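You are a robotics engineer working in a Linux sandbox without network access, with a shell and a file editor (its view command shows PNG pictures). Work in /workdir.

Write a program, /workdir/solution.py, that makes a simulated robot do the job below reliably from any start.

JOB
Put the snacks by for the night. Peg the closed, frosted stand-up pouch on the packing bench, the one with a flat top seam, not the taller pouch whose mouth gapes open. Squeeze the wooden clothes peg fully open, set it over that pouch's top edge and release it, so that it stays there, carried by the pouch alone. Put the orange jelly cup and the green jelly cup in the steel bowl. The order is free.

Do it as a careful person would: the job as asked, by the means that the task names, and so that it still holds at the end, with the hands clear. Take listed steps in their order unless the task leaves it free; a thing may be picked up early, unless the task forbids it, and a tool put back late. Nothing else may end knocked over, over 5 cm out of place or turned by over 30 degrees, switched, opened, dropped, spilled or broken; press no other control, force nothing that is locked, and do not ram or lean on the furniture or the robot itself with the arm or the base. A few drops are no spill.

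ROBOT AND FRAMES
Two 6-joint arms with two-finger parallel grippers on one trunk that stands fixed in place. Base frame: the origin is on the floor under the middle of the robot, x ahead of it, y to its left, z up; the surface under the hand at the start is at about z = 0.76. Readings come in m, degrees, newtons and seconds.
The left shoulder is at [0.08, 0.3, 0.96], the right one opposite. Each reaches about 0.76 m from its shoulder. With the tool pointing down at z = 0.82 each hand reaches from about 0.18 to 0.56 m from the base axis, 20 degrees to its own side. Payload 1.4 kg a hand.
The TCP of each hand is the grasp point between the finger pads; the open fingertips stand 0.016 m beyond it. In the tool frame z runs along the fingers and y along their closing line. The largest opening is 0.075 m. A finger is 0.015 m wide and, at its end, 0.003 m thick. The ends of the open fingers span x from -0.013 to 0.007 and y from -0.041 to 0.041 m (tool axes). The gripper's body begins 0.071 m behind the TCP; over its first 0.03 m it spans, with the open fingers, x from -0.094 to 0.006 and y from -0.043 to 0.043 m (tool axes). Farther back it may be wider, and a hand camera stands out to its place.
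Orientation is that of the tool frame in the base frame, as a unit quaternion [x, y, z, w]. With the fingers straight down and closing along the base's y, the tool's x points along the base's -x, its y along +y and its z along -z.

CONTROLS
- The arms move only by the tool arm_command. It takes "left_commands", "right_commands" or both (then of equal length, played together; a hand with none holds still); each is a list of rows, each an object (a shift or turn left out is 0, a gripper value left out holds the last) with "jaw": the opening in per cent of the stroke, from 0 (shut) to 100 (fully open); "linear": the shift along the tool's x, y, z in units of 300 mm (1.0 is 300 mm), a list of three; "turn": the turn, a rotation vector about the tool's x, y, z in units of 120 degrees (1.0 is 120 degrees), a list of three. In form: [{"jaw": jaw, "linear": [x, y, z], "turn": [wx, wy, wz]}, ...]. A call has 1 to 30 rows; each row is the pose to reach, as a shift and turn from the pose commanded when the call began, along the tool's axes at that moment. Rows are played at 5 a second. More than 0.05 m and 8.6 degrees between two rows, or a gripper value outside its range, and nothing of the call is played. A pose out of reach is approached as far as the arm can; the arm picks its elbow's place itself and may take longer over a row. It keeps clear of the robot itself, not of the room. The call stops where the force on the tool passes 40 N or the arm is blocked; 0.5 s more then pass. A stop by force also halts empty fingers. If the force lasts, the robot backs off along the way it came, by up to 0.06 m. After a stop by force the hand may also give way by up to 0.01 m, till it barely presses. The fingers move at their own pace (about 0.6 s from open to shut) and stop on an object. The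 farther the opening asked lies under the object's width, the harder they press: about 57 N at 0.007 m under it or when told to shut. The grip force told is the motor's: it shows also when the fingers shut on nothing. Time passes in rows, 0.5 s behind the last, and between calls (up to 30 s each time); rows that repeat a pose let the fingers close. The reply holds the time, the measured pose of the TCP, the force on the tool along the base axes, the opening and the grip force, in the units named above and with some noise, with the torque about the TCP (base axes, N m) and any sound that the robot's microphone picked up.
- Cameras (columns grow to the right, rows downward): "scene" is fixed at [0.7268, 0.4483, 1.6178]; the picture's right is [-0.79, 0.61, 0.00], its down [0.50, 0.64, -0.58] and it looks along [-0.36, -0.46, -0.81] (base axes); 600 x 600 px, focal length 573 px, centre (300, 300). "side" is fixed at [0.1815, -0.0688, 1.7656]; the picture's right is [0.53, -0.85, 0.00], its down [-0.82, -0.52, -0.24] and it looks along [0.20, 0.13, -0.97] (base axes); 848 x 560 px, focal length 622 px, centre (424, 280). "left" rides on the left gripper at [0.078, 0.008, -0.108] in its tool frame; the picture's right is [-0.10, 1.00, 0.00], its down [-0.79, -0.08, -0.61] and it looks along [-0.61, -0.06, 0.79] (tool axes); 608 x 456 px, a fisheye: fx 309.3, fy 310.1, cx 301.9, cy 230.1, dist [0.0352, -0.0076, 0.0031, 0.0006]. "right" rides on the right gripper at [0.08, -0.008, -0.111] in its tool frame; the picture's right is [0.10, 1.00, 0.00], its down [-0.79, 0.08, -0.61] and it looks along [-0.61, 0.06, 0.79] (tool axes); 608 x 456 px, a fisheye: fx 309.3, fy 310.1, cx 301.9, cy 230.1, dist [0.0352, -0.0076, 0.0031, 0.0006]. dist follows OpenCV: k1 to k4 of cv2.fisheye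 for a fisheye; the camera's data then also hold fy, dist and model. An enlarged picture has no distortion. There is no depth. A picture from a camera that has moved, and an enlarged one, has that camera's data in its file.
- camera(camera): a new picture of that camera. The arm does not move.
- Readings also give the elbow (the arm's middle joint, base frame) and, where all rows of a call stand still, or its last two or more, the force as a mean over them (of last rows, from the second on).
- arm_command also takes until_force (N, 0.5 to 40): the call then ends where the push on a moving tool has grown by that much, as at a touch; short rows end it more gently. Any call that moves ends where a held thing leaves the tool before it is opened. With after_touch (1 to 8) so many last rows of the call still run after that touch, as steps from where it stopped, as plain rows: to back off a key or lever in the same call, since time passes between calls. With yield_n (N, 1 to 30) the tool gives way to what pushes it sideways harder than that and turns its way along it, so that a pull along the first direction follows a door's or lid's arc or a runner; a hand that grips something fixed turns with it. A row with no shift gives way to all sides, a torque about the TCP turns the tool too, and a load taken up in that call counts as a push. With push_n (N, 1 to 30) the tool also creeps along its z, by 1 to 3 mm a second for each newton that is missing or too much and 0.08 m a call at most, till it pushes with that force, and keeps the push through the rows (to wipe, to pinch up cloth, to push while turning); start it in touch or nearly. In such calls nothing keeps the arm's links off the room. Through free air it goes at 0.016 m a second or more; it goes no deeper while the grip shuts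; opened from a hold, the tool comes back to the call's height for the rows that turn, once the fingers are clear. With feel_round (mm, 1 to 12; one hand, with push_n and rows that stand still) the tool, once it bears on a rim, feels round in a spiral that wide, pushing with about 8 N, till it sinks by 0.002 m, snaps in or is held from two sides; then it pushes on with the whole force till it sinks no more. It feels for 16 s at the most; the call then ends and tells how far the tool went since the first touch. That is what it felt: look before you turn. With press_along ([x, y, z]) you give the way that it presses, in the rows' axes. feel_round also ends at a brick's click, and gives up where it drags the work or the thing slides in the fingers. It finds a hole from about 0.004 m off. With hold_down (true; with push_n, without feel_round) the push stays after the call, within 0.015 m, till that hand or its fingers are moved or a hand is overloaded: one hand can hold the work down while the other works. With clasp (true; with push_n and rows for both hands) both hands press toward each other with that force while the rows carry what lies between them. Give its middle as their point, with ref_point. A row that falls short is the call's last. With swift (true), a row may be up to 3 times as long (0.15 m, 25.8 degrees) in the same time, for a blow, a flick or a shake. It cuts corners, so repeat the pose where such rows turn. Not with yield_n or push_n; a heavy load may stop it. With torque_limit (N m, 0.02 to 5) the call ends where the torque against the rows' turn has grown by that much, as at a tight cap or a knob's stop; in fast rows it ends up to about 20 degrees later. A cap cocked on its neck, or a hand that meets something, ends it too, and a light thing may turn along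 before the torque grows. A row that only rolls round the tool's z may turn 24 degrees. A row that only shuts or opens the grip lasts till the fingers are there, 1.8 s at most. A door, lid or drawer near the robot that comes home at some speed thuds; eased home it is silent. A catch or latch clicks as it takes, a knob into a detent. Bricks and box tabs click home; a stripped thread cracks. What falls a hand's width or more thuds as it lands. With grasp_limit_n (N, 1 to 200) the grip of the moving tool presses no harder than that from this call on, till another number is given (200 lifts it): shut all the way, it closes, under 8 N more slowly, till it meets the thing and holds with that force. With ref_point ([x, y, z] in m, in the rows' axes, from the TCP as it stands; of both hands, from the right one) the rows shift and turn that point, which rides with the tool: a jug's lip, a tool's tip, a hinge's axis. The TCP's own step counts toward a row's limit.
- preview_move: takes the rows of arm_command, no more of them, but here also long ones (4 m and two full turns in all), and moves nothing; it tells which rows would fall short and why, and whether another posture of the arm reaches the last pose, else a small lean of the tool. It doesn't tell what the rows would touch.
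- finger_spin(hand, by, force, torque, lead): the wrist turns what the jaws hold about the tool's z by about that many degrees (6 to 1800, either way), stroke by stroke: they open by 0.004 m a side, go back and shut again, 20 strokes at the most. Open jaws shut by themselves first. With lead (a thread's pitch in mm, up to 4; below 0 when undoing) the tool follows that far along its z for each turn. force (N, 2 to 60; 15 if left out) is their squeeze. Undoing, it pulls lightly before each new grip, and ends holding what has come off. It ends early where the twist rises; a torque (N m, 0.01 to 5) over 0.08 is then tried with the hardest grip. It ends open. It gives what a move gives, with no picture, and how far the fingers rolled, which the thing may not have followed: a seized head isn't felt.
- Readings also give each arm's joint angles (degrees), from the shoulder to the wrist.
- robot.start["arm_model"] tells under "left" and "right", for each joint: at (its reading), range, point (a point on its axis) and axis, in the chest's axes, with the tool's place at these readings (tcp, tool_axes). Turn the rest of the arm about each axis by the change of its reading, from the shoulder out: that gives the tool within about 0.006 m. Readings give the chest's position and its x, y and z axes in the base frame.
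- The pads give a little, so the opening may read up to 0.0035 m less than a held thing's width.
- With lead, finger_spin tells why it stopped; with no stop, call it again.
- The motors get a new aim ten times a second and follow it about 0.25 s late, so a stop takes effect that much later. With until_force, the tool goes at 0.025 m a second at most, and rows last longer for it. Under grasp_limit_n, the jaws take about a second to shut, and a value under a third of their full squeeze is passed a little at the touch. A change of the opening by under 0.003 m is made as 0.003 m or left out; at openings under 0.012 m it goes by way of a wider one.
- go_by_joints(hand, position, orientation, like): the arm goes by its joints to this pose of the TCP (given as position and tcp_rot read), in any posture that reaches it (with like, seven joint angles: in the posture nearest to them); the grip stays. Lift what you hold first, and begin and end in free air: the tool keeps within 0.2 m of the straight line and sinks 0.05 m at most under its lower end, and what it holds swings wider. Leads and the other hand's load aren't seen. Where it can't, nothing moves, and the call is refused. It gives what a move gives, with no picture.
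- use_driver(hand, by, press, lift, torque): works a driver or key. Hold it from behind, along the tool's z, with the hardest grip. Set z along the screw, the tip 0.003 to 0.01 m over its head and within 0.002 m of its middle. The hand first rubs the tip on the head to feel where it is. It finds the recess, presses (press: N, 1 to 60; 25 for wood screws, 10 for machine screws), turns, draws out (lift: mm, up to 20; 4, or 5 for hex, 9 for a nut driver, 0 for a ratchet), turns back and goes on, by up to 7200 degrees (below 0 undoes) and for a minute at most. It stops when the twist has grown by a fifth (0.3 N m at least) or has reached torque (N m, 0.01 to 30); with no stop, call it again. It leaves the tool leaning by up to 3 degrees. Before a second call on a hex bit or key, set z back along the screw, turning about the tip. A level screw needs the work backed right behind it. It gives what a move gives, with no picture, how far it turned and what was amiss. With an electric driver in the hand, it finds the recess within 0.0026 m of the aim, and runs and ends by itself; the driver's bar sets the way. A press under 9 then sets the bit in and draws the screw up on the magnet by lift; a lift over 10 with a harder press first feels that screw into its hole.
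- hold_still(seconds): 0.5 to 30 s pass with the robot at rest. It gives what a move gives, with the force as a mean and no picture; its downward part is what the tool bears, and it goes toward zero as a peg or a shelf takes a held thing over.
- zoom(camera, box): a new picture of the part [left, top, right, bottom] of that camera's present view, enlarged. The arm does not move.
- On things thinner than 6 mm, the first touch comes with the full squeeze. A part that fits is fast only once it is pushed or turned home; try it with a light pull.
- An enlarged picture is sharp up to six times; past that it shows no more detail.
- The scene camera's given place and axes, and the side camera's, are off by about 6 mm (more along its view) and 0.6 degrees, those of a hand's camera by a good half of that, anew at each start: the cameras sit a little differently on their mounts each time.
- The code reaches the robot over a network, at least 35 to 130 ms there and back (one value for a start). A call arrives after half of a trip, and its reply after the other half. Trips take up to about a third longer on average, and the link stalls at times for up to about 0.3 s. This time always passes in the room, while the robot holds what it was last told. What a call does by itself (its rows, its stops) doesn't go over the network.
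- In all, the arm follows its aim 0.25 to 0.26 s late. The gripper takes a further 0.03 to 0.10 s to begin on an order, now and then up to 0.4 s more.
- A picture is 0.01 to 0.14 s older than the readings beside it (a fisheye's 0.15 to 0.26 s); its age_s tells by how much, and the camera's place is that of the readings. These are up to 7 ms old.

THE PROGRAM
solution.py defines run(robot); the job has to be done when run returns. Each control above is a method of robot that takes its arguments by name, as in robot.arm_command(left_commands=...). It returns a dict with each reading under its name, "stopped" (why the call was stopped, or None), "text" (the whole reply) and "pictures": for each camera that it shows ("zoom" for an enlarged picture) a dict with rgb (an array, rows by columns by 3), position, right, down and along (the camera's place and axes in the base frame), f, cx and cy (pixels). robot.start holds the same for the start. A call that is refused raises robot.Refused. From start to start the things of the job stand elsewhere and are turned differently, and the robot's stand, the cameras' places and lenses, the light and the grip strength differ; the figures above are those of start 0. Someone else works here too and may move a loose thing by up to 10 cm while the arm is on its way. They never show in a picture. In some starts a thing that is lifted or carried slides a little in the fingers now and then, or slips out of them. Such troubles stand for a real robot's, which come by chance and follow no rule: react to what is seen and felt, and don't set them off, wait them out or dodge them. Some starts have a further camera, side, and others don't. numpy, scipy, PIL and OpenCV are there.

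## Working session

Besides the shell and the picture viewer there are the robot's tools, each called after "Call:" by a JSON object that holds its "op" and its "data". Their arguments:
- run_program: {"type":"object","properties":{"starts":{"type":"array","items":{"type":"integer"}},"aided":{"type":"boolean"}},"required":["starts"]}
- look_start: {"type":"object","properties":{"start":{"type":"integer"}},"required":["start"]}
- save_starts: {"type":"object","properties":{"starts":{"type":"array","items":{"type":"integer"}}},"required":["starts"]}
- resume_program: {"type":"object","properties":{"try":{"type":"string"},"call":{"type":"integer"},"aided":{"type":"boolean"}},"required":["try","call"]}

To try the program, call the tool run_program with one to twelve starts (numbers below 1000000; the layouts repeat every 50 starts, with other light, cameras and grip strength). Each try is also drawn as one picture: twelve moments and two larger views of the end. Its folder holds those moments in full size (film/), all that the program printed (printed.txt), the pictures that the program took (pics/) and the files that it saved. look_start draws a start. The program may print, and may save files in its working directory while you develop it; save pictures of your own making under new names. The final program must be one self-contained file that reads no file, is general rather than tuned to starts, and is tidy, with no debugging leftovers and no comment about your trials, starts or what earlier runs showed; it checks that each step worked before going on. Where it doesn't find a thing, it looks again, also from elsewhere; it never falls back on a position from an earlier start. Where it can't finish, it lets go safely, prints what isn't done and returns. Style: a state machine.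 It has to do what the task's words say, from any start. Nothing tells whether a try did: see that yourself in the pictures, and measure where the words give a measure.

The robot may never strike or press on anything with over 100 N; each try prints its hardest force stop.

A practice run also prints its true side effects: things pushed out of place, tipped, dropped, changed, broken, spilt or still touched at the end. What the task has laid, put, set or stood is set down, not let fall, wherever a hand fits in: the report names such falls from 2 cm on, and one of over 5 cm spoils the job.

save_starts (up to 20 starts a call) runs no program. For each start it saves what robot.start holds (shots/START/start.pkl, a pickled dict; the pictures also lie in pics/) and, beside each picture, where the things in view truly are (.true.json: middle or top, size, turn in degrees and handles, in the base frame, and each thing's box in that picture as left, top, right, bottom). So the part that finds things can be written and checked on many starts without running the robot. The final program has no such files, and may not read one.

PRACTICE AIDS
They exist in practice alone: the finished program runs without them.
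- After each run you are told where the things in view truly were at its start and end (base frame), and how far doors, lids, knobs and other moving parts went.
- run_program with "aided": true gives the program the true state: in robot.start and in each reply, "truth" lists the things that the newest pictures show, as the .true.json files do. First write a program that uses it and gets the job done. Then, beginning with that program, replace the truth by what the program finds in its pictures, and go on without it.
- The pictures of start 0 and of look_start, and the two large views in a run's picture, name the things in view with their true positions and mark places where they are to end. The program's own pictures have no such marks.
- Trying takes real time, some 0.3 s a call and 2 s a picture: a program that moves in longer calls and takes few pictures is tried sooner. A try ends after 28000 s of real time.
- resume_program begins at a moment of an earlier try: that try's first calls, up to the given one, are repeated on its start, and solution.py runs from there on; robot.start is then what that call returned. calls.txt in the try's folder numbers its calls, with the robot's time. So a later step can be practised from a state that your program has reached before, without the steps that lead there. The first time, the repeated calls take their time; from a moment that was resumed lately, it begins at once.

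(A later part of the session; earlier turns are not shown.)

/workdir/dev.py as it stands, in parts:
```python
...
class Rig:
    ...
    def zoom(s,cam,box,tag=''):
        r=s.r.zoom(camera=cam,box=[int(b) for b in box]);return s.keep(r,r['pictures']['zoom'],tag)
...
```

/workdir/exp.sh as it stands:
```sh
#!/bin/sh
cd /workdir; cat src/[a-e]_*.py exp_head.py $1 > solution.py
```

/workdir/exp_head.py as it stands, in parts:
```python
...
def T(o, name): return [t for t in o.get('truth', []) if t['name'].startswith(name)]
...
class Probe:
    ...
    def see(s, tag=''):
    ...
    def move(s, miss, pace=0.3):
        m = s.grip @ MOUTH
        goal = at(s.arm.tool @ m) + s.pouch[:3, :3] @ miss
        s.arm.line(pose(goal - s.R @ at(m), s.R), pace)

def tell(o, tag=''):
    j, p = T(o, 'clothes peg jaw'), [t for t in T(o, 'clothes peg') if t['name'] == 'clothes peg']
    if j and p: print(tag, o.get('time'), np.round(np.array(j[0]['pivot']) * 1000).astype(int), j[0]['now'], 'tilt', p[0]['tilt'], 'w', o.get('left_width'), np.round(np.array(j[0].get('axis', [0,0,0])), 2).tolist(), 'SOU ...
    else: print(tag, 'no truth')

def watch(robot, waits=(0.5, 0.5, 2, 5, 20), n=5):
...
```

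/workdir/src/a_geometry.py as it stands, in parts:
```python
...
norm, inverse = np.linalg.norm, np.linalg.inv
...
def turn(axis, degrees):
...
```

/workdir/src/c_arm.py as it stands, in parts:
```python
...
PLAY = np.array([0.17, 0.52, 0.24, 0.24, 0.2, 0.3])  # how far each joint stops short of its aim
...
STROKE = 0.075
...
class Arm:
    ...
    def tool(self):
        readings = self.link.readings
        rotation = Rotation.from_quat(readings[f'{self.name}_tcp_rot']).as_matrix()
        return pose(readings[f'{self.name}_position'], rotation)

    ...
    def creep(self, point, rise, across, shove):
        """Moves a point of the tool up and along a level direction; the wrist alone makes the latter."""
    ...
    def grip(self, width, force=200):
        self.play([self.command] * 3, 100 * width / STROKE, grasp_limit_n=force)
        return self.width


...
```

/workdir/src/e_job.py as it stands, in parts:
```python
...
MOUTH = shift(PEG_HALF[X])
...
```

Call:
{"op": "resume_program", "data": {"try": "024_start0", "call": 81, "aided": true}}

```text
start 0: the program ran to its end; ended at 117 s after 14 calls; force stops 0; side effects: none; picture: runs/040_start0/film.png
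truly, at the start (base frame, m): clothes peg jaw middle [0.34, 0.041, 0.769], turned to -0.0 degrees (shut 0.0, open 12.0); clothes peg middle [0.34, 0.036, 0.763], turned 86.0 degrees; green wafer roll pouch middle [0.479, 0.111, 0.84], turned -2.0 degrees; jelly cup middle [0.464, 0.33, 0.771], turned -63.0 degrees; steel mixing bowl middle [0.628, -0.046, 0.805], turned 6.0 degrees; jelly cup middle [0.389, -0.115, 0.771], turned -42.0 degrees; sealer timer dial middle [0.561, -0.365, 0.791], turned to 0.0 degrees (shut 0.0, open 240.0); memo pad middle [0.579, 0.33, 0.764], turned -110.0 degrees; clear wrapper middle [0.621, 0.361, 0.76], its own corners [[0.588, 0.399, 0.76], [0.58, 0.33, 0.76], [0.655, 0.322, 0.76], [0.662, 0.391, 0.76]], 100% lying open; sealer arm middle [0.713, -0.37, 0.902], turned to -0.0 degrees (shut 0.0, open 20.0); heat sealer middle [0.73, -0.37, 0.809], turned -90.0 degrees; tea carton flap middle [0.727, 0.212, 0.768], turned to 52.0 degrees (shut 0.0, open 88.0); foil tea packet middle [0.795, 0.217, 0.77], turned 94.0 degrees; tea carton middle [0.793, 0.217, 0.772], turned 94.0 degrees
truly, at the end (base frame, m): clothes peg jaw middle [0.476, 0.174, 0.765], turned to -0.0 degrees (shut 0.0, open 12.0); clothes peg middle [0.474, 0.182, 0.765], turned -126.0 degrees; green wafer roll pouch middle [0.479, 0.11, 0.839]; jelly cup middle [0.464, 0.33, 0.771], turned -63.0 degrees; steel mixing bowl middle [0.628, -0.046, 0.805], turned 6.0 degrees; jelly cup middle [0.389, -0.115, 0.771], turned -42.0 degrees; memo pad middle [0.579, 0.33, 0.764], turned -110.0 degrees; sealer timer dial middle [0.561, -0.365, 0.791], turned to 0.0 degrees (shut 0.0, open 240.0); tea carton flap middle [0.727, 0.212, 0.768], turned to 52.0 degrees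 (shut 0.0, open 88.0); clear wrapper middle [0.621, 0.361, 0.76], its own corners [[0.588, 0.399, 0.76], [0.58, 0.33, 0.76], [0.655, 0.322, 0.76], [0.662, 0.391, 0.76]], 100% lying open; sealer arm middle [0.713, -0.37, 0.902], turned to -0.0 degrees (shut 0.0, open 20.0); foil tea packet middle [0.795, 0.217, 0.77], turned 94.0 degrees; tea carton middle [0.793, 0.217, 0.772], turned 94.0 degrees
truly, parts that move: clothes peg jaw turns from 0 (shut) to 12 (open) degrees: -0 at the start, -0 to 12 on the way, -0 at the end; sealer timer dial turns from 0 (shut) to 240 (open) degrees: 0 at the start, 0 to 0 on the way, 0 at the end; sealer arm turns from 0 (shut) to 20 (open) degrees: -0 at the start, -0 to -0 on the way, -0 at the end; tea carton flap turns from 0 (shut) to 88 (open) degrees: 52 at the start, 52 to 52 on the way, 52 at the end
start None [470 112 950] 12.0 tilt 96 w None [1.0, -0.03, -0.06] 
limit 14 F 15.6 pouch [0] 104.2 [470 112 950] 9.5 tilt 95 w 0.009 [1.0, -0.03, -0.06] 
limit 8 F 7.8 pouch [0] 105.4 [470 112 949] 9.3 tilt 95 w 0.0095 [1.0, -0.03, -0.06] 
limit 4 F 7.4 pouch [0] 106.6 [470 112 949] 9.3 tilt 95 w 0.0095 [1.0, -0.03, -0.06] 
limit 2 F 6.2 pouch [0] 107.8 [471 112 949] 9.3 tilt 95 w 0.0095 [1.0, -0.02, -0.07] 
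limit 1 F 5.3 pouch [0] 109.7 [471 112 949] 9.3 tilt 95 w 0.0095 [1.0, -0.02, -0.07] 
limit 1 F 5.9 pouch [0] 111.4 [471 112 950] 9.3 tilt 95 w 0.0095 [1.0, -0.02, -0.07] 
limit 1 F 5.8 pouch [0] 113.1 [471 112 950] 9.3 tilt 95 w 0.0095 [1.0, -0.02, -0.07] 
 114.1 [479 178 774] -0.0 tilt 89 w 0.0445 [-0.14, -0.14, 0.98] SOUND
p None [476 179 768] -0.0 tilt 89 w None [0.02, 0.06, 1.0] 
 115.4 [476 180 765] -0.0 tilt 90 w 0.0445 [0.0, 0.0, 1.0] 
[None]
```

```bash
cd /workdir && cat >> exp_head.py <<'EOF'

def ease(robot, limits=(14, 6, 1, 1)):
    for f in limits:
        o = robot.arm_command(left_commands=[{'jaw': 0}] * 3, grasp_limit_n=f)
        tell(o, f'limit {f} F {o["left_grasp_force"]} pouch {[(t.get("tilt"), t.get("yaw")) for t in T(o, "green")]}')
        if T(o, "green")[0].get('tilt') is None: break
def enter(P, x0, y0, depth, skew):
    arm = P.arm
    def step(dz, dy):
        arm.creep(P.grip @ MOUTH, dz, P.pouch[:3, Y], dy)
        return P.see()
    P.R = turn(Z, skew)[:3, :3] @ P.R
    p = P.see()
    P.move([x0 - p[0], 0, 0.016 - p[2]]); p = P.see()
    for i in range(9):
        if p[2] < 0.002: break
        p = step(-0.003, y0 - p[1] if abs(p[1] - y0) > 0.0004 else 0)
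    print('entry', p * 1000, 'skew', np.degrees(np.arcsin((inverse(P.pouch) @ P.peg)[1, 1])))
    for i in range(6):
        if p[2] < -depth + 0.0008: break
        p = step(max(-0.003, -depth - p[2]), 0); print(p * 1000, end=' ')
    P.see('seated')
EOF
cat > e14.py <<'EOF'
def run(robot):
    P = Probe(robot, '019_start0')
    enter(P, -0.01, 0.0007, 0.0075, 3)
    ease(robot)
    watch(robot, n=0)
EOF
./exp.sh e14.py
```

```text
(no output)
```

Call:
{"op": "resume_program", "data": {"try": "019_start0", "call": 59, "aided": true}}

```text
start 0: the program ran to its end; ended at 118 s after 36 calls; force stops 0; side effects: none; picture: runs/041_start0/film.png
truly, at the start (base frame, m): clothes peg jaw middle [0.34, 0.041, 0.769], turned to -0.0 degrees (shut 0.0, open 12.0); clothes peg middle [0.34, 0.036, 0.763], turned 86.0 degrees; green wafer roll pouch middle [0.479, 0.111, 0.84], turned -2.0 degrees; jelly cup middle [0.464, 0.33, 0.771], turned -63.0 degrees; steel mixing bowl middle [0.628, -0.046, 0.805], turned 6.0 degrees; jelly cup middle [0.389, -0.115, 0.771], turned -42.0 degrees; sealer timer dial middle [0.561, -0.365, 0.791], turned to 0.0 degrees (shut 0.0, open 240.0); memo pad middle [0.579, 0.33, 0.764], turned -110.0 degrees; clear wrapper middle [0.621, 0.361, 0.76], its own corners [[0.588, 0.399, 0.76], [0.58, 0.33, 0.76], [0.655, 0.322, 0.76], [0.662, 0.391, 0.76]], 100% lying open; sealer arm middle [0.713, -0.37, 0.902], turned to -0.0 degrees (shut 0.0, open 20.0); heat sealer middle [0.73, -0.37, 0.809], turned -90.0 degrees; tea carton flap middle [0.727, 0.212, 0.768], turned to 52.0 degrees (shut 0.0, open 88.0); foil tea packet middle [0.795, 0.217, 0.77], turned 94.0 degrees; tea carton middle [0.793, 0.217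, 0.772], turned 94.0 degrees
truly, at the end (base frame, m): clothes peg jaw middle [0.78, 0.006, 0.765], turned to -0.0 degrees (shut 0.0, open 12.0); clothes peg middle [0.787, 0.001, 0.765], turned -159.0 degrees; green wafer roll pouch middle [0.479, 0.111, 0.839]; jelly cup middle [0.464, 0.33, 0.771], turned -63.0 degrees; steel mixing bowl middle [0.628, -0.046, 0.805], turned 6.0 degrees; jelly cup middle [0.389, -0.115, 0.771], turned -42.0 degrees; memo pad middle [0.579, 0.33, 0.764], turned -110.0 degrees; sealer timer dial middle [0.561, -0.365, 0.791], turned to 0.0 degrees (shut 0.0, open 240.0); tea carton flap middle [0.727, 0.212, 0.768], turned to 52.0 degrees (shut 0.0, open 88.0); clear wrapper middle [0.621, 0.361, 0.76], its own corners [[0.588, 0.399, 0.76], [0.58, 0.33, 0.76], [0.655, 0.322, 0.76], [0.662, 0.391, 0.76]], 100% lying open; sealer arm middle [0.713, -0.37, 0.902], turned to -0.0 degrees (shut 0.0, open 20.0); foil tea packet middle [0.795, 0.217, 0.77], turned 94.0 degrees; tea carton middle [0.793, 0.217, 0.772], turned 94.0 degrees
truly, parts that move: clothes peg jaw turns from 0 (shut) to 12 (open) degrees: -0 at the start, -0 to 12 on the way, -0 at the end; sealer timer dial turns from 0 (shut) to 240 (open) degrees: 0 at the start, 0 to 0 on the way, 0 at the end; sealer arm turns from 0 (shut) to 20 (open) degrees: -0 at the start, -0 to -0 on the way, -0 at the end; tea carton flap turns from 0 (shut) to 88 (open) degrees: 52 at the start, 52 to 52 on the way, 52 at the end
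entry [-8.1  0.6  1.7] skew -3.7040990167408423
[-7.8  0.3 -0. ] [-8.5  0.6 -3.6] [-7.1  0.6 -7.1] seated [-7.2  0.7 -7.1] 0.88 0.72 0.0085 [[472, 112, 949], [479, 111, 840]] [0, 96] [12.0] 27.0
limit 14 F 15.3 pouch [(0, -2.0)] 110.3 [472 112 949] 9.8 tilt 95 w 0.009 [1.0, 0.03, -0.05] 
limit 6 F 7.7 pouch [(0, -2.0)] 111.5 [472 112 949] 9.6 tilt 95 w 0.0095 [1.0, 0.03, -0.05] 
limit 1 F 5.6 pouch [(0, -2.0)] 113.6 [472 112 949] 9.6 tilt 95 w 0.0095 [1.0, 0.03, -0.06] 
limit 1 F 5.3 pouch [(0, -2.0)] 115.3 [473 112 949] 9.6 tilt 95 w 0.0095 [1.0, 0.03, -0.06] 
 116.3 [735  75 836] -0.0 tilt 49 w 0.0445 [-0.48, 0.64, 0.61] SOUND
 117.5 [786   4 765] -0.0 tilt 90 w 0.0445 [0.0, 0.0, -1.0]
```

```bash
cd /workdir && cat >> exp_head.py <<'EOF'

def cycle(robot, limits):
    for f in limits:
        o = robot.arm_command(left_commands=[{'jaw': 0}] * 3, grasp_limit_n=f)
    tell(o, f'limits {limits} F {o["left_grasp_force"]}')
    o = robot.arm_command(left_commands=[{'jaw': 26}] * 3)
    g = T(o, "green")[0]
    tell(o, f'   open {g.get("tilt"), g.get("yaw")}')
    if g.get('tilt') is None: return False
    o = robot.arm_command(left_commands=[{'jaw': 0}] * 3, grasp_limit_n=5)
    o = robot.arm_command(left_commands=[{'jaw': 0}] * 3, grasp_limit_n=28)
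    g = T(o, "green")[0]
    tell(o, f'   regrip {g.get("tilt"), g.get("yaw")}')
    return g.get('tilt') is not None
EOF
cat > e13.py <<'EOF'
def run(robot):
    c = robot.zoom(camera='left', box=[200, 150, 400, 350]); tell(c, 'start')
    for limits in ((14, 6, 1), (14, 4), (14, 8), (14, 11), (14,), (18,), (28,)):
        if not cycle(robot, limits): break
EOF
./exp.sh e13.py
```

```text
(no output)
```

Call:
{"op": "resume_program", "data": {"try": "024_start0", "call": 79, "aided": true}}

```text
start 0: the program ran to its end; ended at 138 s after 28 calls; force stops 0; side effects: none; picture: runs/042_start0/film.png
truly, at the start (base frame, m): clothes peg jaw middle [0.34, 0.041, 0.769], turned to -0.0 degrees (shut 0.0, open 12.0); clothes peg middle [0.34, 0.036, 0.763], turned 86.0 degrees; green wafer roll pouch middle [0.479, 0.111, 0.84], turned -2.0 degrees; jelly cup middle [0.464, 0.33, 0.771], turned -63.0 degrees; steel mixing bowl middle [0.628, -0.046, 0.805], turned 6.0 degrees; jelly cup middle [0.389, -0.115, 0.771], turned -42.0 degrees; sealer timer dial middle [0.561, -0.365, 0.791], turned to 0.0 degrees (shut 0.0, open 240.0); memo pad middle [0.579, 0.33, 0.764], turned -110.0 degrees; clear wrapper middle [0.621, 0.361, 0.76], its own corners [[0.588, 0.399, 0.76], [0.58, 0.33, 0.76], [0.655, 0.322, 0.76], [0.662, 0.391, 0.76]], 100% lying open; sealer arm middle [0.713, -0.37, 0.902], turned to -0.0 degrees (shut 0.0, open 20.0); heat sealer middle [0.73, -0.37, 0.809], turned -90.0 degrees; tea carton flap middle [0.727, 0.212, 0.768], turned to 52.0 degrees (shut 0.0, open 88.0); foil tea packet middle [0.795, 0.217, 0.77], turned 94.0 degrees; tea carton middle [0.793, 0.217, 0.772], turned 94.0 degrees
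truly, at the end (base frame, m): clothes peg jaw middle [0.526, 0.172, 0.765], turned to -0.0 degrees (shut 0.0, open 12.0); clothes peg middle [0.527, 0.18, 0.765], turned -46.0 degrees; green wafer roll pouch middle [0.479, 0.111, 0.839]; jelly cup middle [0.464, 0.33, 0.771], turned -63.0 degrees; steel mixing bowl middle [0.628, -0.046, 0.805], turned 6.0 degrees; jelly cup middle [0.389, -0.115, 0.771], turned -42.0 degrees; memo pad middle [0.579, 0.33, 0.764], turned -110.0 degrees; sealer timer dial middle [0.561, -0.365, 0.791], turned to 0.0 degrees (shut 0.0, open 240.0); tea carton flap middle [0.727, 0.212, 0.768], turned to 52.0 degrees (shut 0.0, open 88.0); clear wrapper middle [0.621, 0.361, 0.76], its own corners [[0.588, 0.399, 0.76], [0.58, 0.33, 0.76], [0.655, 0.322, 0.76], [0.662, 0.391, 0.76]], 100% lying open; sealer arm middle [0.713, -0.37, 0.902], turned to -0.0 degrees (shut 0.0, open 20.0); foil tea packet middle [0.795, 0.217, 0.77], turned 94.0 degrees; tea carton middle [0.793, 0.217, 0.772], turned 94.0 degrees
truly, parts that move: clothes peg jaw turns from 0 (shut) to 12 (open) degrees: -0 at the start, -0 to 12 on the way, -0 at the end; sealer timer dial turns from 0 (shut) to 240 (open) degrees: 0 at the start, 0 to 0 on the way, 0 at the end; sealer arm turns from 0 (shut) to 20 (open) degrees: -0 at the start, -0 to -0 on the way, -0 at the end; tea carton flap turns from 0 (shut) to 88 (open) degrees: 52 at the start, 52 to 52 on the way, 52 at the end
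start None [470 112 952] 12.0 tilt 96 w None [1.0, -0.03, -0.06] 
limits (14, 6, 1) F 6.1 105.0 [470 112 952] 8.6 tilt 95 w 0.0097 [1.0, -0.02, -0.06] 
   open (0, -3.0) 106.7 [470 112 952] 7.4 tilt 94 w 0.0198 [1.0, 0.0, -0.06] 
   regrip (0, -3.0) 110.0 [470 112 952] 12.0 tilt 96 w 0.0083 [1.0, 0.0, -0.07] 
limits (14, 4) F 37.2 112.3 [470 112 952] 12.0 tilt 96 w 0.0083 [1.0, 0.0, -0.07] 
   open (0, -3.0) 113.8 [470 112 952] 7.4 tilt 95 w 0.0192 [1.0, 0.0, -0.06] 
   regrip (0, -3.0) 116.7 [470 112 952] 12.0 tilt 96 w 0.0083 [1.0, 0.0, -0.07] 
limits (14, 8) F 28.7 119.1 [470 112 952] 12.0 tilt 96 w 0.0083 [1.0, -0.01, -0.07] 
   open (0, -3.0) 120.3 [470 112 952] 7.5 tilt 95 w 0.0192 [1.0, 0.0, -0.07] 
   regrip (0, -3.0) 123.3 [470 112 951] 12.0 tilt 96 w 0.0083 [1.0, 0.0, -0.07] 
limits (14, 11) F 29.0 125.7 [470 112 951] 12.0 tilt 96 w 0.0083 [1.0, 0.0, -0.07] 
   open (0, -3.0) 127.1 [470 112 951] 7.5 tilt 95 w 0.0192 [1.0, 0.0, -0.06] 
   regrip (0, -3.0) 130.1 [470 112 951] 12.0 tilt 96 w 0.0083 [1.0, 0.0, -0.07] 
limits (14,) F 29.5 131.3 [470 112 951] 12.0 tilt 96 w 0.0083 [1.0, 0.0, -0.07] 
   open (0, -3.0) 132.5 [470 112 951] 7.6 tilt 95 w 0.0192 [1.0, 0.0, -0.06] 
   regrip (0, -3.0) 135.5 [470 112 951] 12.0 tilt 96 w 0.008 [1.0, 0.0, -0.07] 
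limits (18,) F 30.1 136.7 [470 112 951] 12.0 tilt 96 w 0.008 [1.0, 0.0, -0.07] 
   open (None, None) 138.1 [525 178 765] -0.0 tilt 90 w 0.019 [0.01, 0.0, -1.0] SOUND
```

```bash
cd /workdir && cat > e13.py <<'EOF'
def run(robot):
    P = Probe(robot, '019_start0'); arm = P.arm; arm.lead = PLAY * [0, 1, 1, -1, 0, 0]
    for i in range(9):
        p = P.see()
        for f in (14, 6, 1): arm.grip(0, f)
        o = P.L.readings; tell(o, f'depth {p[2]*1000:.1f} y {p[1]*1000:.1f} F {o["left_grasp_force"]}')
        arm.grip(0.02, 1); o = P.L.readings; g = T(o, "green")[0]
        tell(o, f'   open {g.get("tilt"), g.get("yaw")}')
        if g.get('tilt') is None: break
        arm.grip(0, 28)
        arm.creep(P.grip @ MOUTH, -0.0006, P.pouch[:3, Y], 0)
EOF
./exp.sh e13.py
```

```text
(no output)
```

Call:
{"op": "resume_program", "data": {"try": "024_start0", "call": 79, "aided": true}}

```text
start 0: the program ran to its end; ended at 117 s after 16 calls; force stops 0; side effects: none; picture: runs/043_start0/film.png
truly, at the start (base frame, m): clothes peg jaw middle [0.34, 0.041, 0.769], turned to -0.0 degrees (shut 0.0, open 12.0); clothes peg middle [0.34, 0.036, 0.763], turned 86.0 degrees; green wafer roll pouch middle [0.479, 0.111, 0.84], turned -2.0 degrees; jelly cup middle [0.464, 0.33, 0.771], turned -63.0 degrees; steel mixing bowl middle [0.628, -0.046, 0.805], turned 6.0 degrees; jelly cup middle [0.389, -0.115, 0.771], turned -42.0 degrees; sealer timer dial middle [0.561, -0.365, 0.791], turned to 0.0 degrees (shut 0.0, open 240.0); memo pad middle [0.579, 0.33, 0.764], turned -110.0 degrees; clear wrapper middle [0.621, 0.361, 0.76], its own corners [[0.588, 0.399, 0.76], [0.58, 0.33, 0.76], [0.655, 0.322, 0.76], [0.662, 0.391, 0.76]],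 100% lying open; sealer arm middle [0.713, -0.37, 0.902], turned to -0.0 degrees (shut 0.0, open 20.0); heat sealer middle [0.73, -0.37, 0.809], turned -90.0 degrees; tea carton flap middle [0.727, 0.212, 0.768], turned to 52.0 degrees (shut 0.0, open 88.0); foil tea packet middle [0.795, 0.217, 0.77], turned 94.0 degrees; tea carton middle [0.793, 0.217, 0.772], turned 94.0 degrees
truly, at the end (base frame, m): clothes peg jaw middle [0.535, 0.178, 0.763], turned to -0.0 degrees (shut 0.0, open 12.0); clothes peg middle [0.532, 0.183, 0.769], turned -62.0 degrees; green wafer roll pouch middle [0.479, 0.11, 0.839]; jelly cup middle [0.464, 0.33, 0.771], turned -63.0 degrees; steel mixing bowl middle [0.628, -0.046, 0.805], turned 6.0 degrees; jelly cup middle [0.389, -0.115, 0.771], turned -42.0 degrees; memo pad middle [0.579, 0.33, 0.764], turned -110.0 degrees; sealer timer dial middle [0.561, -0.365, 0.791], turned to 0.0 degrees (shut 0.0, open 240.0); tea carton flap middle [0.727, 0.212, 0.768], turned to 52.0 degrees (shut 0.0, open 88.0); clear wrapper middle [0.621, 0.361, 0.76], its own corners [[0.588, 0.399, 0.76], [0.58, 0.33, 0.76], [0.655, 0.322, 0.76], [0.662, 0.391, 0.76]], 100% lying open; sealer arm middle [0.713, -0.37, 0.902], turned to -0.0 degrees (shut 0.0, open 20.0); foil tea packet middle [0.795, 0.217, 0.77], turned 94.0 degrees; tea carton middle [0.793, 0.217, 0.772], turned 94.0 degrees
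truly, parts that move: clothes peg jaw turns from 0 (shut) to 12 (open) degrees: -0 at the start, -0 to 12 on the way, -0 at the end; sealer timer dial turns from 0 (shut) to 240 (open) degrees: 0 at the start, 0 to 0 on the way, 0 at the end; sealer arm turns from 0 (shut) to 20 (open) degrees: -0 at the start, -0 to -0 on the way, -0 at the end; tea carton flap turns from 0 (shut) to 88 (open) degrees: 52 at the start, 52 to 52 on the way, 52 at the end
depth -4.8 y 0.3 F 5.2 106.1 [470 112 952] 8.6 tilt 95 w 0.0097 [1.0, -0.03, -0.06] 
   open (0, -4.0) 107.9 [470 112 952] 7.4 tilt 94 w 0.0198 [1.0, -0.01, -0.06] 
SOUND
depth -4.7 y 0.9 F 5.5 115.5 [470 112 950] 3.2 tilt 92 w 0.0107 [1.0, -0.03, -0.06] 
SOUND
   open (None, None) 116.8 [532 183 766] -0.0 tilt 180 w 0.0198 [0.88, 0.47, 0.01] SOUND
```

```bash
cd /workdir && sed -n '80,96p' runs/043_start0/calls.txt | tr '\n' ';'; cat > e13.py <<'EOF'
def run(robot):
    P = Probe(robot, '019_start0'); arm = P.arm; arm.lead = PLAY * [0, 1, 1, -1, 0, 0]
    def t(tag):
        o = P.L.readings; g = T(o, "green")[0]
        tell(o, f'{tag} F {o["left_grasp_force"]} {g.get("tilt"), g.get("yaw")} {o["left_position"]}')
        return g.get('tilt') is None
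    for i in range(4):
        for f in (14, 6, 1):
            arm.grip(0, f)
            if t(f): return
        arm.grip(0.02, 1)
        if t('open'): return
        arm.grip(0, 28); t('regrip')
        arm.creep(P.grip @ MOUTH, -0.0006, P.pouch[:3, Y], 0); t('creep')
EOF
./exp.sh e13.py
```

```text
80 101.4 s camera;81 101.6 s camera;82 101.7 s camera;83 101.8 s camera;84 102.0 s zoom;85 103.7 s arm_command;86 104.9 s arm_command;87 106.1 s arm_command;88 107.9 s arm_command;89 109.7 s arm_command;90 110.7 s arm_command;91 110.8 s zoom;92 112.6 s arm_command;93 113.8 s arm_command;94 115.5 s arm_command;95 116.8 s arm_command;
```

Call:
{"op": "resume_program", "data": {"try": "024_start0", "call": 79, "aided": true}}

```text
start 0: the program ran to its end; ended at 119 s after 17 calls; force stops 0; side effects: peg is still touched; peg jaw is still touched; picture: runs/044_start0/film.png
truly, at the start (base frame, m): clothes peg jaw middle [0.34, 0.041, 0.769], turned to -0.0 degrees (shut 0.0, open 12.0); clothes peg middle [0.34, 0.036, 0.763], turned 86.0 degrees; green wafer roll pouch middle [0.479, 0.111, 0.84], turned -2.0 degrees; jelly cup middle [0.464, 0.33, 0.771], turned -63.0 degrees; steel mixing bowl middle [0.628, -0.046, 0.805], turned 6.0 degrees; jelly cup middle [0.389, -0.115, 0.771], turned -42.0 degrees; sealer timer dial middle [0.561, -0.365, 0.791], turned to 0.0 degrees (shut 0.0, open 240.0); memo pad middle [0.579, 0.33, 0.764], turned -110.0 degrees; clear wrapper middle [0.621, 0.361, 0.76], its own corners [[0.588, 0.399, 0.76], [0.58, 0.33, 0.76], [0.655, 0.322, 0.76], [0.662, 0.391, 0.76]], 100% lying open; sealer arm middle [0.713, -0.37, 0.902], turned to -0.0 degrees (shut 0.0, open 20.0); heat sealer middle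 [0.73, -0.37, 0.809], turned -90.0 degrees; tea carton flap middle [0.727, 0.212, 0.768], turned to 52.0 degrees (shut 0.0, open 88.0); foil tea packet middle [0.795, 0.217, 0.77], turned 94.0 degrees; tea carton middle [0.793, 0.217, 0.772], turned 94.0 degrees
truly, at the end (base frame, m): clothes peg jaw middle [0.469, 0.116, 0.946], turned to 12.0 degrees (shut 0.0, open 12.0); clothes peg middle [0.469, 0.109, 0.951], turned -122.0 degrees; green wafer roll pouch middle [0.479, 0.11, 0.839]; jelly cup middle [0.464, 0.33, 0.771], turned -63.0 degrees; steel mixing bowl middle [0.628, -0.046, 0.805], turned 6.0 degrees; jelly cup middle [0.389, -0.115, 0.771], turned -42.0 degrees; memo pad middle [0.579, 0.33, 0.764], turned -110.0 degrees; sealer timer dial middle [0.561, -0.365, 0.791], turned to 0.0 degrees (shut 0.0, open 240.0); tea carton flap middle [0.727, 0.212, 0.768], turned to 52.0 degrees (shut 0.0, open 88.0); clear wrapper middle [0.621, 0.361, 0.76], its own corners [[0.588, 0.399, 0.76], [0.58, 0.33, 0.76], [0.655, 0.322, 0.76], [0.662, 0.391, 0.76]], 100% lying open; sealer arm middle [0.713, -0.37, 0.902], turned to -0.0 degrees (shut 0.0, open 20.0); foil tea packet middle [0.795, 0.217, 0.77], turned 94.0 degrees; tea carton middle [0.793, 0.217, 0.772], turned 94.0 degrees
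truly, parts that move: clothes peg jaw turns from 0 (shut) to 12 (open) degrees: -0 at the start, -0 to 12 on the way, 12 at the end; sealer timer dial turns from 0 (shut) to 240 (open) degrees: 0 at the start, 0 to 0 on the way, 0 at the end; sealer arm turns from 0 (shut) to 20 (open) degrees: -0 at the start, -0 to -0 on the way, -0 at the end; tea carton flap turns from 0 (shut) to 88 (open) degrees: 52 at the start, 52 to 52 on the way, 52 at the end
14 F 17.0 (0, -4.0) [0.4657, 0.1129, 0.9791] 103.1 [470 112 952] 8.8 tilt 95 w 0.0092 [1.0, -0.03, -0.06] 
6 F 7.4 (0, -4.0) [0.4656, 0.1128, 0.979] 104.3 [470 112 952] 8.6 tilt 95 w 0.0095 [1.0, -0.03, -0.06] 
1 F 5.4 (0, -4.0) [0.4655, 0.1127, 0.9791] 106.0 [470 112 952] 8.6 tilt 95 w 0.0097 [1.0, -0.03, -0.06] 
open F 0.0 (0, -4.0) [0.4656, 0.1128, 0.979] 107.2 [470 112 952] 7.4 tilt 94 w 0.0198 [1.0, -0.01, -0.06] 
regrip F 24.8 (0, -4.0) [0.4656, 0.1129, 0.9789] 108.8 [470 112 952] 12.0 tilt 96 w 0.0085 [1.0, -0.01, -0.06] 
creep F 25.3 (0, -4.0) [0.4654, 0.1134, 0.9775] 109.8 [470 112 951] 12.0 tilt 96 w 0.0085 [1.0, -0.01, -0.06] 
14 F 24.9 (0, -4.0) [0.4654, 0.1134, 0.9775] 111.0 [470 112 951] 12.0 tilt 96 w 0.0085 [1.0, -0.01, -0.06] 
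6 F 26.0 (0, -4.0) [0.4653, 0.1134, 0.9774] 112.2 [470 112 951] 12.0 tilt 96 w 0.0085 [1.0, -0.01, -0.06] 
1 F 25.9 (0, -4.0) [0.4653, 0.1135, 0.9773] 113.4 [470 112 950] 12.0 tilt 96 w 0.0085 [1.0, -0.01, -0.06] 
open F 0.0 (0, -4.0) [0.4651, 0.1131, 0.9773] 114.8 [470 112 951] 7.6 tilt 95 w 0.0205 [1.0, -0.01, -0.06] 
SOUND
regrip F 42.3 (None, None) [0.4651, 0.1131, 0.9772] 116.4 [469 112 950] 12.0 tilt 96 w 0.008 [1.0, -0.03, -0.06] SOUND
creep F 41.3 (None, None) [0.4653, 0.1134, 0.9772] 117.4 [469 112 950] 12.0 tilt 96 w 0.008 [1.0, -0.03, -0.06] 
14 F 41.0 (None, None) [0.4653, 0.1134, 0.9771] 118.6 [469 112 950] 12.0 tilt 96 w 0.008 [1.0, -0.03, -0.06]
```

```bash
cd /workdir && cat > e13.py <<'EOF'
def run(robot):
    def t(o, tag):
        g = T(o, "green")[0]
        tell(o, f'{tag} F {o.get("left_grasp_force")} {g.get("tilt"), g.get("yaw")}')
        return g.get('tilt') is None
    robot.zoom(camera='left', box=[200, 150, 400, 350])
    for w in (0.0095, None, 0.013, None, 0.02, None):
        o = robot.arm_command(left_commands=[{'jaw': 100 * w / STROKE}] * 3) if w else robot.hold_still(seconds=1)
        if t(o, w): return
EOF
./exp.sh e13.py
```

```text
(no output)
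```

Call:
{"op": "resume_program", "data": {"try": "024_start0", "call": 83, "aided": true}}

```text
start 0: the program ran to its end; ended at 107 s after 2 calls; force stops 0; side effects: none; picture: runs/045_start0/film.png
truly, at the start (base frame, m): clothes peg jaw middle [0.34, 0.041, 0.769], turned to -0.0 degrees (shut 0.0, open 12.0); clothes peg middle [0.34, 0.036, 0.763], turned 86.0 degrees; green wafer roll pouch middle [0.479, 0.111, 0.84], turned -2.0 degrees; jelly cup middle [0.464, 0.33, 0.771], turned -63.0 degrees; steel mixing bowl middle [0.628, -0.046, 0.805], turned 6.0 degrees; jelly cup middle [0.389, -0.115, 0.771], turned -42.0 degrees; sealer timer dial middle [0.561, -0.365, 0.791], turned to 0.0 degrees (shut 0.0, open 240.0); memo pad middle [0.579, 0.33, 0.764], turned -110.0 degrees; clear wrapper middle [0.621, 0.361, 0.76], its own corners [[0.588, 0.399, 0.76], [0.58, 0.33, 0.76], [0.655, 0.322, 0.76], [0.662, 0.391, 0.76]], 100% lying open; sealer arm middle [0.713, -0.37, 0.902], turned to -0.0 degrees (shut 0.0, open 20.0); heat sealer middle [0.73, -0.37, 0.809], turned -90.0 degrees; tea carton flap middle [0.727, 0.212, 0.768], turned to 52.0 degrees (shut 0.0, open 88.0); foil tea packet middle [0.795, 0.217, 0.77], turned 94.0 degrees; tea carton middle [0.793, 0.217, 0.772], turned 94.0 degrees
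truly, at the end (base frame, m): clothes peg jaw middle [0.532, 0.253, 0.765], turned to -0.0 degrees (shut 0.0, open 12.0); clothes peg middle [0.531, 0.261, 0.765], turned -30.0 degrees; green wafer roll pouch middle [0.479, 0.112, 0.839]; jelly cup middle [0.464, 0.33, 0.771], turned -63.0 degrees; steel mixing bowl middle [0.628, -0.046, 0.805], turned 6.0 degrees; jelly cup middle [0.389, -0.115, 0.771], turned -42.0 degrees; memo pad middle [0.579, 0.331, 0.764], turned -110.0 degrees; sealer timer dial middle [0.561, -0.365, 0.791], turned to 0.0 degrees (shut 0.0, open 240.0); tea carton flap middle [0.727, 0.212, 0.768], turned to 52.0 degrees (shut 0.0, open 88.0); clear wrapper middle [0.621, 0.361, 0.76], its own corners [[0.588, 0.399, 0.76], [0.58, 0.33, 0.76], [0.655, 0.322, 0.76], [0.662, 0.391, 0.76]], 100% lying open; sealer arm middle [0.713, -0.37, 0.902], turned to -0.0 degrees (shut 0.0, open 20.0); foil tea packet middle [0.795, 0.217, 0.77], turned 94.0 degrees; tea carton middle [0.793, 0.217, 0.772], turned 94.0 degrees
truly, parts that move: clothes peg jaw turns from 0 (shut) to 12 (open) degrees: -0 at the start, -0 to 12 on the way, -0 at the end; sealer timer dial turns from 0 (shut) to 240 (open) degrees: 0 at the start, 0 to 0 on the way, 0 at the end; sealer arm turns from 0 (shut) to 20 (open) degrees: -0 at the start, -0 to -0 on the way, -0 at the end; tea carton flap turns from 0 (shut) to 88 (open) degrees: 52 at the start, 52 to 52 on the way, 52 at the end
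0.0095 F 0.0 (None, None) 106.6 [529 259 765] -0.0 tilt 90 w 0.0085 [0.0, 0.0, -1.0] SOUND
```

```bash
cd /workdir && sed -i 's/(0.0095, None, 0.013, None, 0.02, None)/(0.0118, None, 0.02, None)/' e13.py && ./exp.sh e13.py
```

```text
(no output)
```

Call:
{"op": "resume_program", "data": {"try": "024_start0", "call": 83, "aided": true}}

```text
start 0: the program ran to its end; ended at 106 s after 2 calls; force stops 0; side effects: peg was dropped, not set down; picture: runs/046_start0/film.png
truly, at the start (base frame, m): clothes peg jaw middle [0.34, 0.041, 0.769], turned to -0.0 degrees (shut 0.0, open 12.0); clothes peg middle [0.34, 0.036, 0.763], turned 86.0 degrees; green wafer roll pouch middle [0.479, 0.111, 0.84], turned -2.0 degrees; jelly cup middle [0.464, 0.33, 0.771], turned -63.0 degrees; steel mixing bowl middle [0.628, -0.046, 0.805], turned 6.0 degrees; jelly cup middle [0.389, -0.115, 0.771], turned -42.0 degrees; sealer timer dial middle [0.561, -0.365, 0.791], turned to 0.0 degrees (shut 0.0, open 240.0); memo pad middle [0.579, 0.33, 0.764], turned -110.0 degrees; clear wrapper middle [0.621, 0.361, 0.76], its own corners [[0.588, 0.399, 0.76], [0.58, 0.33, 0.76], [0.655, 0.322, 0.76], [0.662, 0.391, 0.76]], 100% lying open; sealer arm middle [0.713, -0.37, 0.902], turned to -0.0 degrees (shut 0.0, open 20.0); heat sealer middle [0.73, -0.37, 0.809], turned -90.0 degrees; tea carton flap middle [0.727, 0.212, 0.768], turned to 52.0 degrees (shut 0.0, open 88.0); foil tea packet middle [0.795, 0.217, 0.77], turned 94.0 degrees; tea carton middle [0.793, 0.217, 0.772], turned 94.0 degrees
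truly, at the end (base frame, m): clothes peg jaw middle [0.491, 0.144, 0.843], turned to -0.0 degrees (shut 0.0, open 12.0); clothes peg middle [0.493, 0.151, 0.847], turned -174.0 degrees; green wafer roll pouch middle [0.479, 0.111, 0.84]; jelly cup middle [0.464, 0.33, 0.771], turned -63.0 degrees; steel mixing bowl middle [0.628, -0.046, 0.805], turned 6.0 degrees; jelly cup middle [0.389, -0.115, 0.771], turned -42.0 degrees; memo pad middle [0.579, 0.33, 0.764], turned -110.0 degrees; sealer timer dial middle [0.561, -0.365, 0.791], turned to 0.0 degrees (shut 0.0, open 240.0); tea carton flap middle [0.727, 0.212, 0.768], turned to 52.0 degrees (shut 0.0, open 88.0); clear wrapper middle [0.621, 0.361, 0.76], its own corners [[0.588, 0.399, 0.76], [0.58, 0.33, 0.76], [0.655, 0.322, 0.76], [0.662, 0.391, 0.76]], 100% lying open; sealer arm middle [0.713, -0.37, 0.902], turned to -0.0 degrees (shut 0.0, open 20.0); foil tea packet middle [0.795, 0.217, 0.77], turned 94.0 degrees; tea carton middle [0.793, 0.217, 0.772], turned 94.0 degrees
truly, parts that move: clothes peg jaw turns from 0 (shut) to 12 (open) degrees: -0 at the start, -0 to 12 on the way, -0 at the end; sealer timer dial turns from 0 (shut) to 240 (open) degrees: 0 at the start, 0 to 0 on the way, 0 at the end; sealer arm turns from 0 (shut) to 20 (open) degrees: -0 at the start, -0 to -0 on the way, -0 at the end; tea carton flap turns from 0 (shut) to 88 (open) degrees: 52 at the start, 52 to 52 on the way, 52 at the end
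0.0118 F 0.0 (None, None) 106.2 [498 136 872] -0.0 tilt 56 w 0.0135 [0.04, 0.56, -0.83] SOUND
```

```bash
cd /workdir && cat > e14.py <<'EOF'
def run(robot):
    P = Probe(robot, '019_start0'); arm = P.arm
    def step(dz, dy):
        arm.creep(P.grip @ MOUTH, dz, P.pouch[:3, Y], dy)
        return P.see()
    def approach(y0):
        p = P.see(); P.move([-0.01 - p[0], 0, 0.014 - p[2]]); p = P.see()
        for i in range(9):
            if p[2] < 0.003: break
            p = step(-0.003, y0 - p[1] if abs(p[1] - y0) > 0.0004 else 0)
        return p
    p = approach(0.0045); print(p * 1000)
    for i in range(7):
        p = step(-0.001, 0); print(p * 1000, round(arm.tool[2, 3] * 1000, 1), T(P.robot.last, 'clothes peg jaw')[0]['pivot'], T(P.robot.last, 'green')[0].get('tilt'), P.L.readings['left_contact_force'])
    p = approach(0.0008); print('second', p * 1000)
    for i in range(9):
        p = step(-0.0008, 0); print(p * 1000, round(arm.tool[2, 3] * 1000, 1), end=' ')
        if p[2] < -0.002: break
    print(); ease(robot, (14, 6))
    tell(robot.arm_command(left_commands=[{'jaw': 22}] * 3))
    tell(robot.hold_still(seconds=20))
EOF
./exp.sh e14.py
```

```text
(no output)
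```

Call:
{"op": "resume_program", "data": {"try": "019_start0", "call": 59, "aided": true}}

```text
start 0: the program ran to its end; ended at 150 s after 50 calls; force stops 0; side effects: none; picture: runs/047_start0/film.png
truly, at the start (base frame, m): clothes peg jaw middle [0.34, 0.041, 0.769], turned to -0.0 degrees (shut 0.0, open 12.0); clothes peg middle [0.34, 0.036, 0.763], turned 86.0 degrees; green wafer roll pouch middle [0.479, 0.111, 0.84], turned -2.0 degrees; jelly cup middle [0.464, 0.33, 0.771], turned -63.0 degrees; steel mixing bowl middle [0.628, -0.046, 0.805], turned 6.0 degrees; jelly cup middle [0.389, -0.115, 0.771], turned -42.0 degrees; sealer timer dial middle [0.561, -0.365, 0.791], turned to 0.0 degrees (shut 0.0, open 240.0); memo pad middle [0.579, 0.33, 0.764], turned -110.0 degrees; clear wrapper middle [0.621, 0.361, 0.76], its own corners [[0.588, 0.399, 0.76], [0.58, 0.33, 0.76], [0.655, 0.322, 0.76], [0.662, 0.391, 0.76]], 100% lying open; sealer arm middle [0.713, -0.37, 0.902], turned to -0.0 degrees (shut 0.0, open 20.0); heat sealer middle [0.73, -0.37, 0.809], turned -90.0 degrees; tea carton flap middle [0.727, 0.212, 0.768], turned to 52.0 degrees (shut 0.0, open 88.0); foil tea packet middle [0.795, 0.217, 0.77], turned 94.0 degrees; tea carton middle [0.793, 0.217, 0.772], turned 94.0 degrees
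truly, at the end (base frame, m): clothes peg jaw middle [0.468, 0.116, 0.951], turned to 6.3 degrees (shut 0.0, open 12.0); clothes peg middle [0.469, 0.109, 0.956], turned -168.0 degrees; green wafer roll pouch middle [0.479, 0.112, 0.84], turned -3.0 degrees; jelly cup middle [0.464, 0.33, 0.771], turned -63.0 degrees; steel mixing bowl middle [0.628, -0.046, 0.805], turned 6.0 degrees; jelly cup middle [0.389, -0.115, 0.771], turned -42.0 degrees; memo pad middle [0.579, 0.33, 0.764], turned -110.0 degrees; sealer timer dial middle [0.561, -0.365, 0.791], turned to 0.0 degrees (shut 0.0, open 240.0); tea carton flap middle [0.727, 0.212, 0.768], turned to 52.0 degrees (shut 0.0, open 88.0); clear wrapper middle [0.621, 0.361, 0.76], its own corners [[0.588, 0.399, 0.76], [0.58, 0.33, 0.76], [0.655, 0.322, 0.76], [0.662, 0.391, 0.76]], 100% lying open; sealer arm middle [0.713, -0.37, 0.902], turned to -0.0 degrees (shut 0.0, open 20.0); foil tea packet middle [0.795, 0.217, 0.77], turned 94.0 degrees; tea carton middle [0.793, 0.217, 0.772], turned 94.0 degrees
truly, parts that move: clothes peg jaw turns from 0 (shut) to 12 (open) degrees: -0 at the start, -0 to 12 on the way, 6.3 at the end; sealer timer dial turns from 0 (shut) to 240 (open) degrees: 0 at the start, 0 to 0 on the way, 0 at the end; sealer arm turns from 0 (shut) to 20 (open) degrees: -0 at the start, -0 to -0 on the way, -0 at the end; tea carton flap turns from 0 (shut) to 88 (open) degrees: 52 at the start, 52 to 52 on the way, 52 at the end
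[-7.9  4.8  0.5]
[-7.4  4.7 -1.6] 983.3 [0.472, 0.116, 0.956] 0 [4.5, -2.2, 1.6]
[-7.3  4.7 -1. ] 983.3 [0.472, 0.116, 0.956] 0 [2.8, -0.9, 1.3]
[-7.6  4.9 -1. ] 983.2 [0.472, 0.116, 0.956] 0 [4.0, -3.2, 2.1]
[-6.5  4.3 -1. ] 983.5 [0.473, 0.115, 0.956] 0 [2.7, -1.8, 2.2]
[-6.5  4.3 -1.1] 983.2 [0.473, 0.115, 0.956] 0 [3.9, -1.9, 2.9]
[-6.1  4.2 -1.3] 983.4 [0.474, 0.115, 0.956] 0 [4.2, -3.1, 2.8]
[-4.7  3.7 -1.4] 983.2 [0.475, 0.114, 0.956] 1 [4.1, -2.9, 4.0]
second [-13.8   1.9  -2.2]
[-13.1   1.8  -2.5] 982.9 
limit 14 F 17.9 pouch [(0, -2.0)] 126.4 [468 113 956] 7.7 tilt 94 w 0.0095 [0.99, -0.02, -0.16] 
limit 6 F 7.9 pouch [(0, -3.0)] 127.5 [468 113 956] 7.4 tilt 94 w 0.0097 [0.99, -0.02, -0.16] 
 128.9 [468 113 956] 6.3 tilt 92 w 0.0168 [0.99, 0.01, -0.16] 
 149.5 [468 112 956] 6.3 tilt 92 w 0.0168 [0.99, 0.02, -0.16]
```

```bash
cd /workdir && cat > e14.py <<'EOF'
def run(robot):
    P = Probe(robot, '030_start0'); arm = P.arm; arm.lead = PLAY * [0, 1, 1, -1, 0, 0]
    for i in range(3):
        arm.creep(P.grip @ MOUTH, -0.004, P.pouch[:3, Y], 0); P.see('down')
    watch(robot, n=3)
EOF
./exp.sh e14.py
```

```text
(no output)
```

Call:
{"op": "resume_program", "data": {"try": "032_start0", "call": 118, "aided": true}}

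```text
start 0: the program ran to its end; ended at 154 s after 18 calls; force stops 0; side effects: none; picture: runs/048_start0/film.png
truly, at the start (base frame, m): clothes peg jaw middle [0.34, 0.041, 0.769], turned to -0.0 degrees (shut 0.0, open 12.0); clothes peg middle [0.34, 0.036, 0.763], turned 86.0 degrees; green wafer roll pouch middle [0.479, 0.111, 0.84], turned -2.0 degrees; jelly cup middle [0.464, 0.33, 0.771], turned -63.0 degrees; steel mixing bowl middle [0.628, -0.046, 0.805], turned 6.0 degrees; jelly cup middle [0.389, -0.115, 0.771], turned -42.0 degrees; sealer timer dial middle [0.561, -0.365, 0.791], turned to 0.0 degrees (shut 0.0, open 240.0); memo pad middle [0.579, 0.33, 0.764], turned -110.0 degrees; clear wrapper middle [0.621, 0.361, 0.76], its own corners [[0.588, 0.399, 0.76], [0.58, 0.33, 0.76], [0.655, 0.322, 0.76], [0.662, 0.391, 0.76]], 100% lying open; sealer arm middle [0.713, -0.37, 0.902], turned to -0.0 degrees (shut 0.0, open 20.0); heat sealer middle [0.73, -0.37, 0.809], turned -90.0 degrees; tea carton flap middle [0.727, 0.212, 0.768], turned to 52.0 degrees (shut 0.0, open 88.0); foil tea packet middle [0.795, 0.217, 0.77], turned 94.0 degrees; tea carton middle [0.793, 0.217, 0.772], turned 94.0 degrees
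truly, at the end (base frame, m): clothes peg jaw middle [0.534, 0.164, 0.765], turned to -0.0 degrees (shut 0.0, open 12.0); clothes peg middle [0.527, 0.169, 0.765], turned 18.0 degrees; green wafer roll pouch middle [0.479, 0.113, 0.838]; jelly cup middle [0.464, 0.33, 0.771], turned -63.0 degrees; steel mixing bowl middle [0.628, -0.046, 0.805], turned 6.0 degrees; jelly cup middle [0.389, -0.115, 0.771], turned -42.0 degrees; memo pad middle [0.579, 0.33, 0.764], turned -110.0 degrees; tea carton flap middle [0.727, 0.212, 0.768], turned to 52.0 degrees (shut 0.0, open 88.0); sealer timer dial middle [0.561, -0.365, 0.791], turned to 0.0 degrees (shut 0.0, open 240.0); clear wrapper middle [0.621, 0.361, 0.76], its own corners [[0.588, 0.399, 0.76], [0.58, 0.33, 0.76], [0.655, 0.322, 0.76], [0.662, 0.391, 0.76]], 100% lying open; sealer arm middle [0.713, -0.37, 0.902], turned to -0.0 degrees (shut 0.0, open 20.0); foil tea packet middle [0.795, 0.217, 0.77], turned 94.0 degrees; tea carton middle [0.793, 0.217, 0.772], turned 94.0 degrees
truly, parts that move: clothes peg jaw turns from 0 (shut) to 12 (open) degrees: -0 at the start, -0 to 12 on the way, -0 at the end; sealer timer dial turns from 0 (shut) to 240 (open) degrees: 0 at the start, 0 to 0 on the way, 0 at the end; sealer arm turns from 0 (shut) to 20 (open) degrees: -0 at the start, -0 to -0 on the way, -0 at the end; tea carton flap turns from 0 (shut) to 88 (open) degrees: 52 at the start, 52 to 52 on the way, 52 at the end
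down [ -9.6   0.4 -28. ] 0.81 0.77 0.0085 [[468, 112, 928], [479, 111, 839]] [None, 96] [12.0] 26.8
down [ -9.2   0.4 -32. ] 0.69 0.75 0.0085 [[468, 112, 924], [479, 111, 839]] [None, 96] [12.0] 26.6
down [ -8.9   0.1 -34.1] 0.69 0.74 0.0085 [[469, 111, 921], [479, 111, 839]] [None, 96] [12.0] 26.1
 151.9 [483 151 888] 1.8 tilt 174 w 0.0445 [0.82, -0.57, -0.01] 
p None [485 145 872] -0.0 tilt 144 w None [0.73, -0.6, 0.31] 
p None [487 144 873] -0.0 tilt 142 w None [0.7, -0.59, 0.39] 
p None [487 143 874] -0.0 tilt 144 w None [0.69, -0.6, 0.4] 
 153.3 [479 148 855] -0.0 tilt 114 w 0.0445 [0.99, 0.05, 0.16] 
 154.4 [528 166 765] -0.0 tilt 90 w 0.0445 [0.0, 0.0, -1.0]
```

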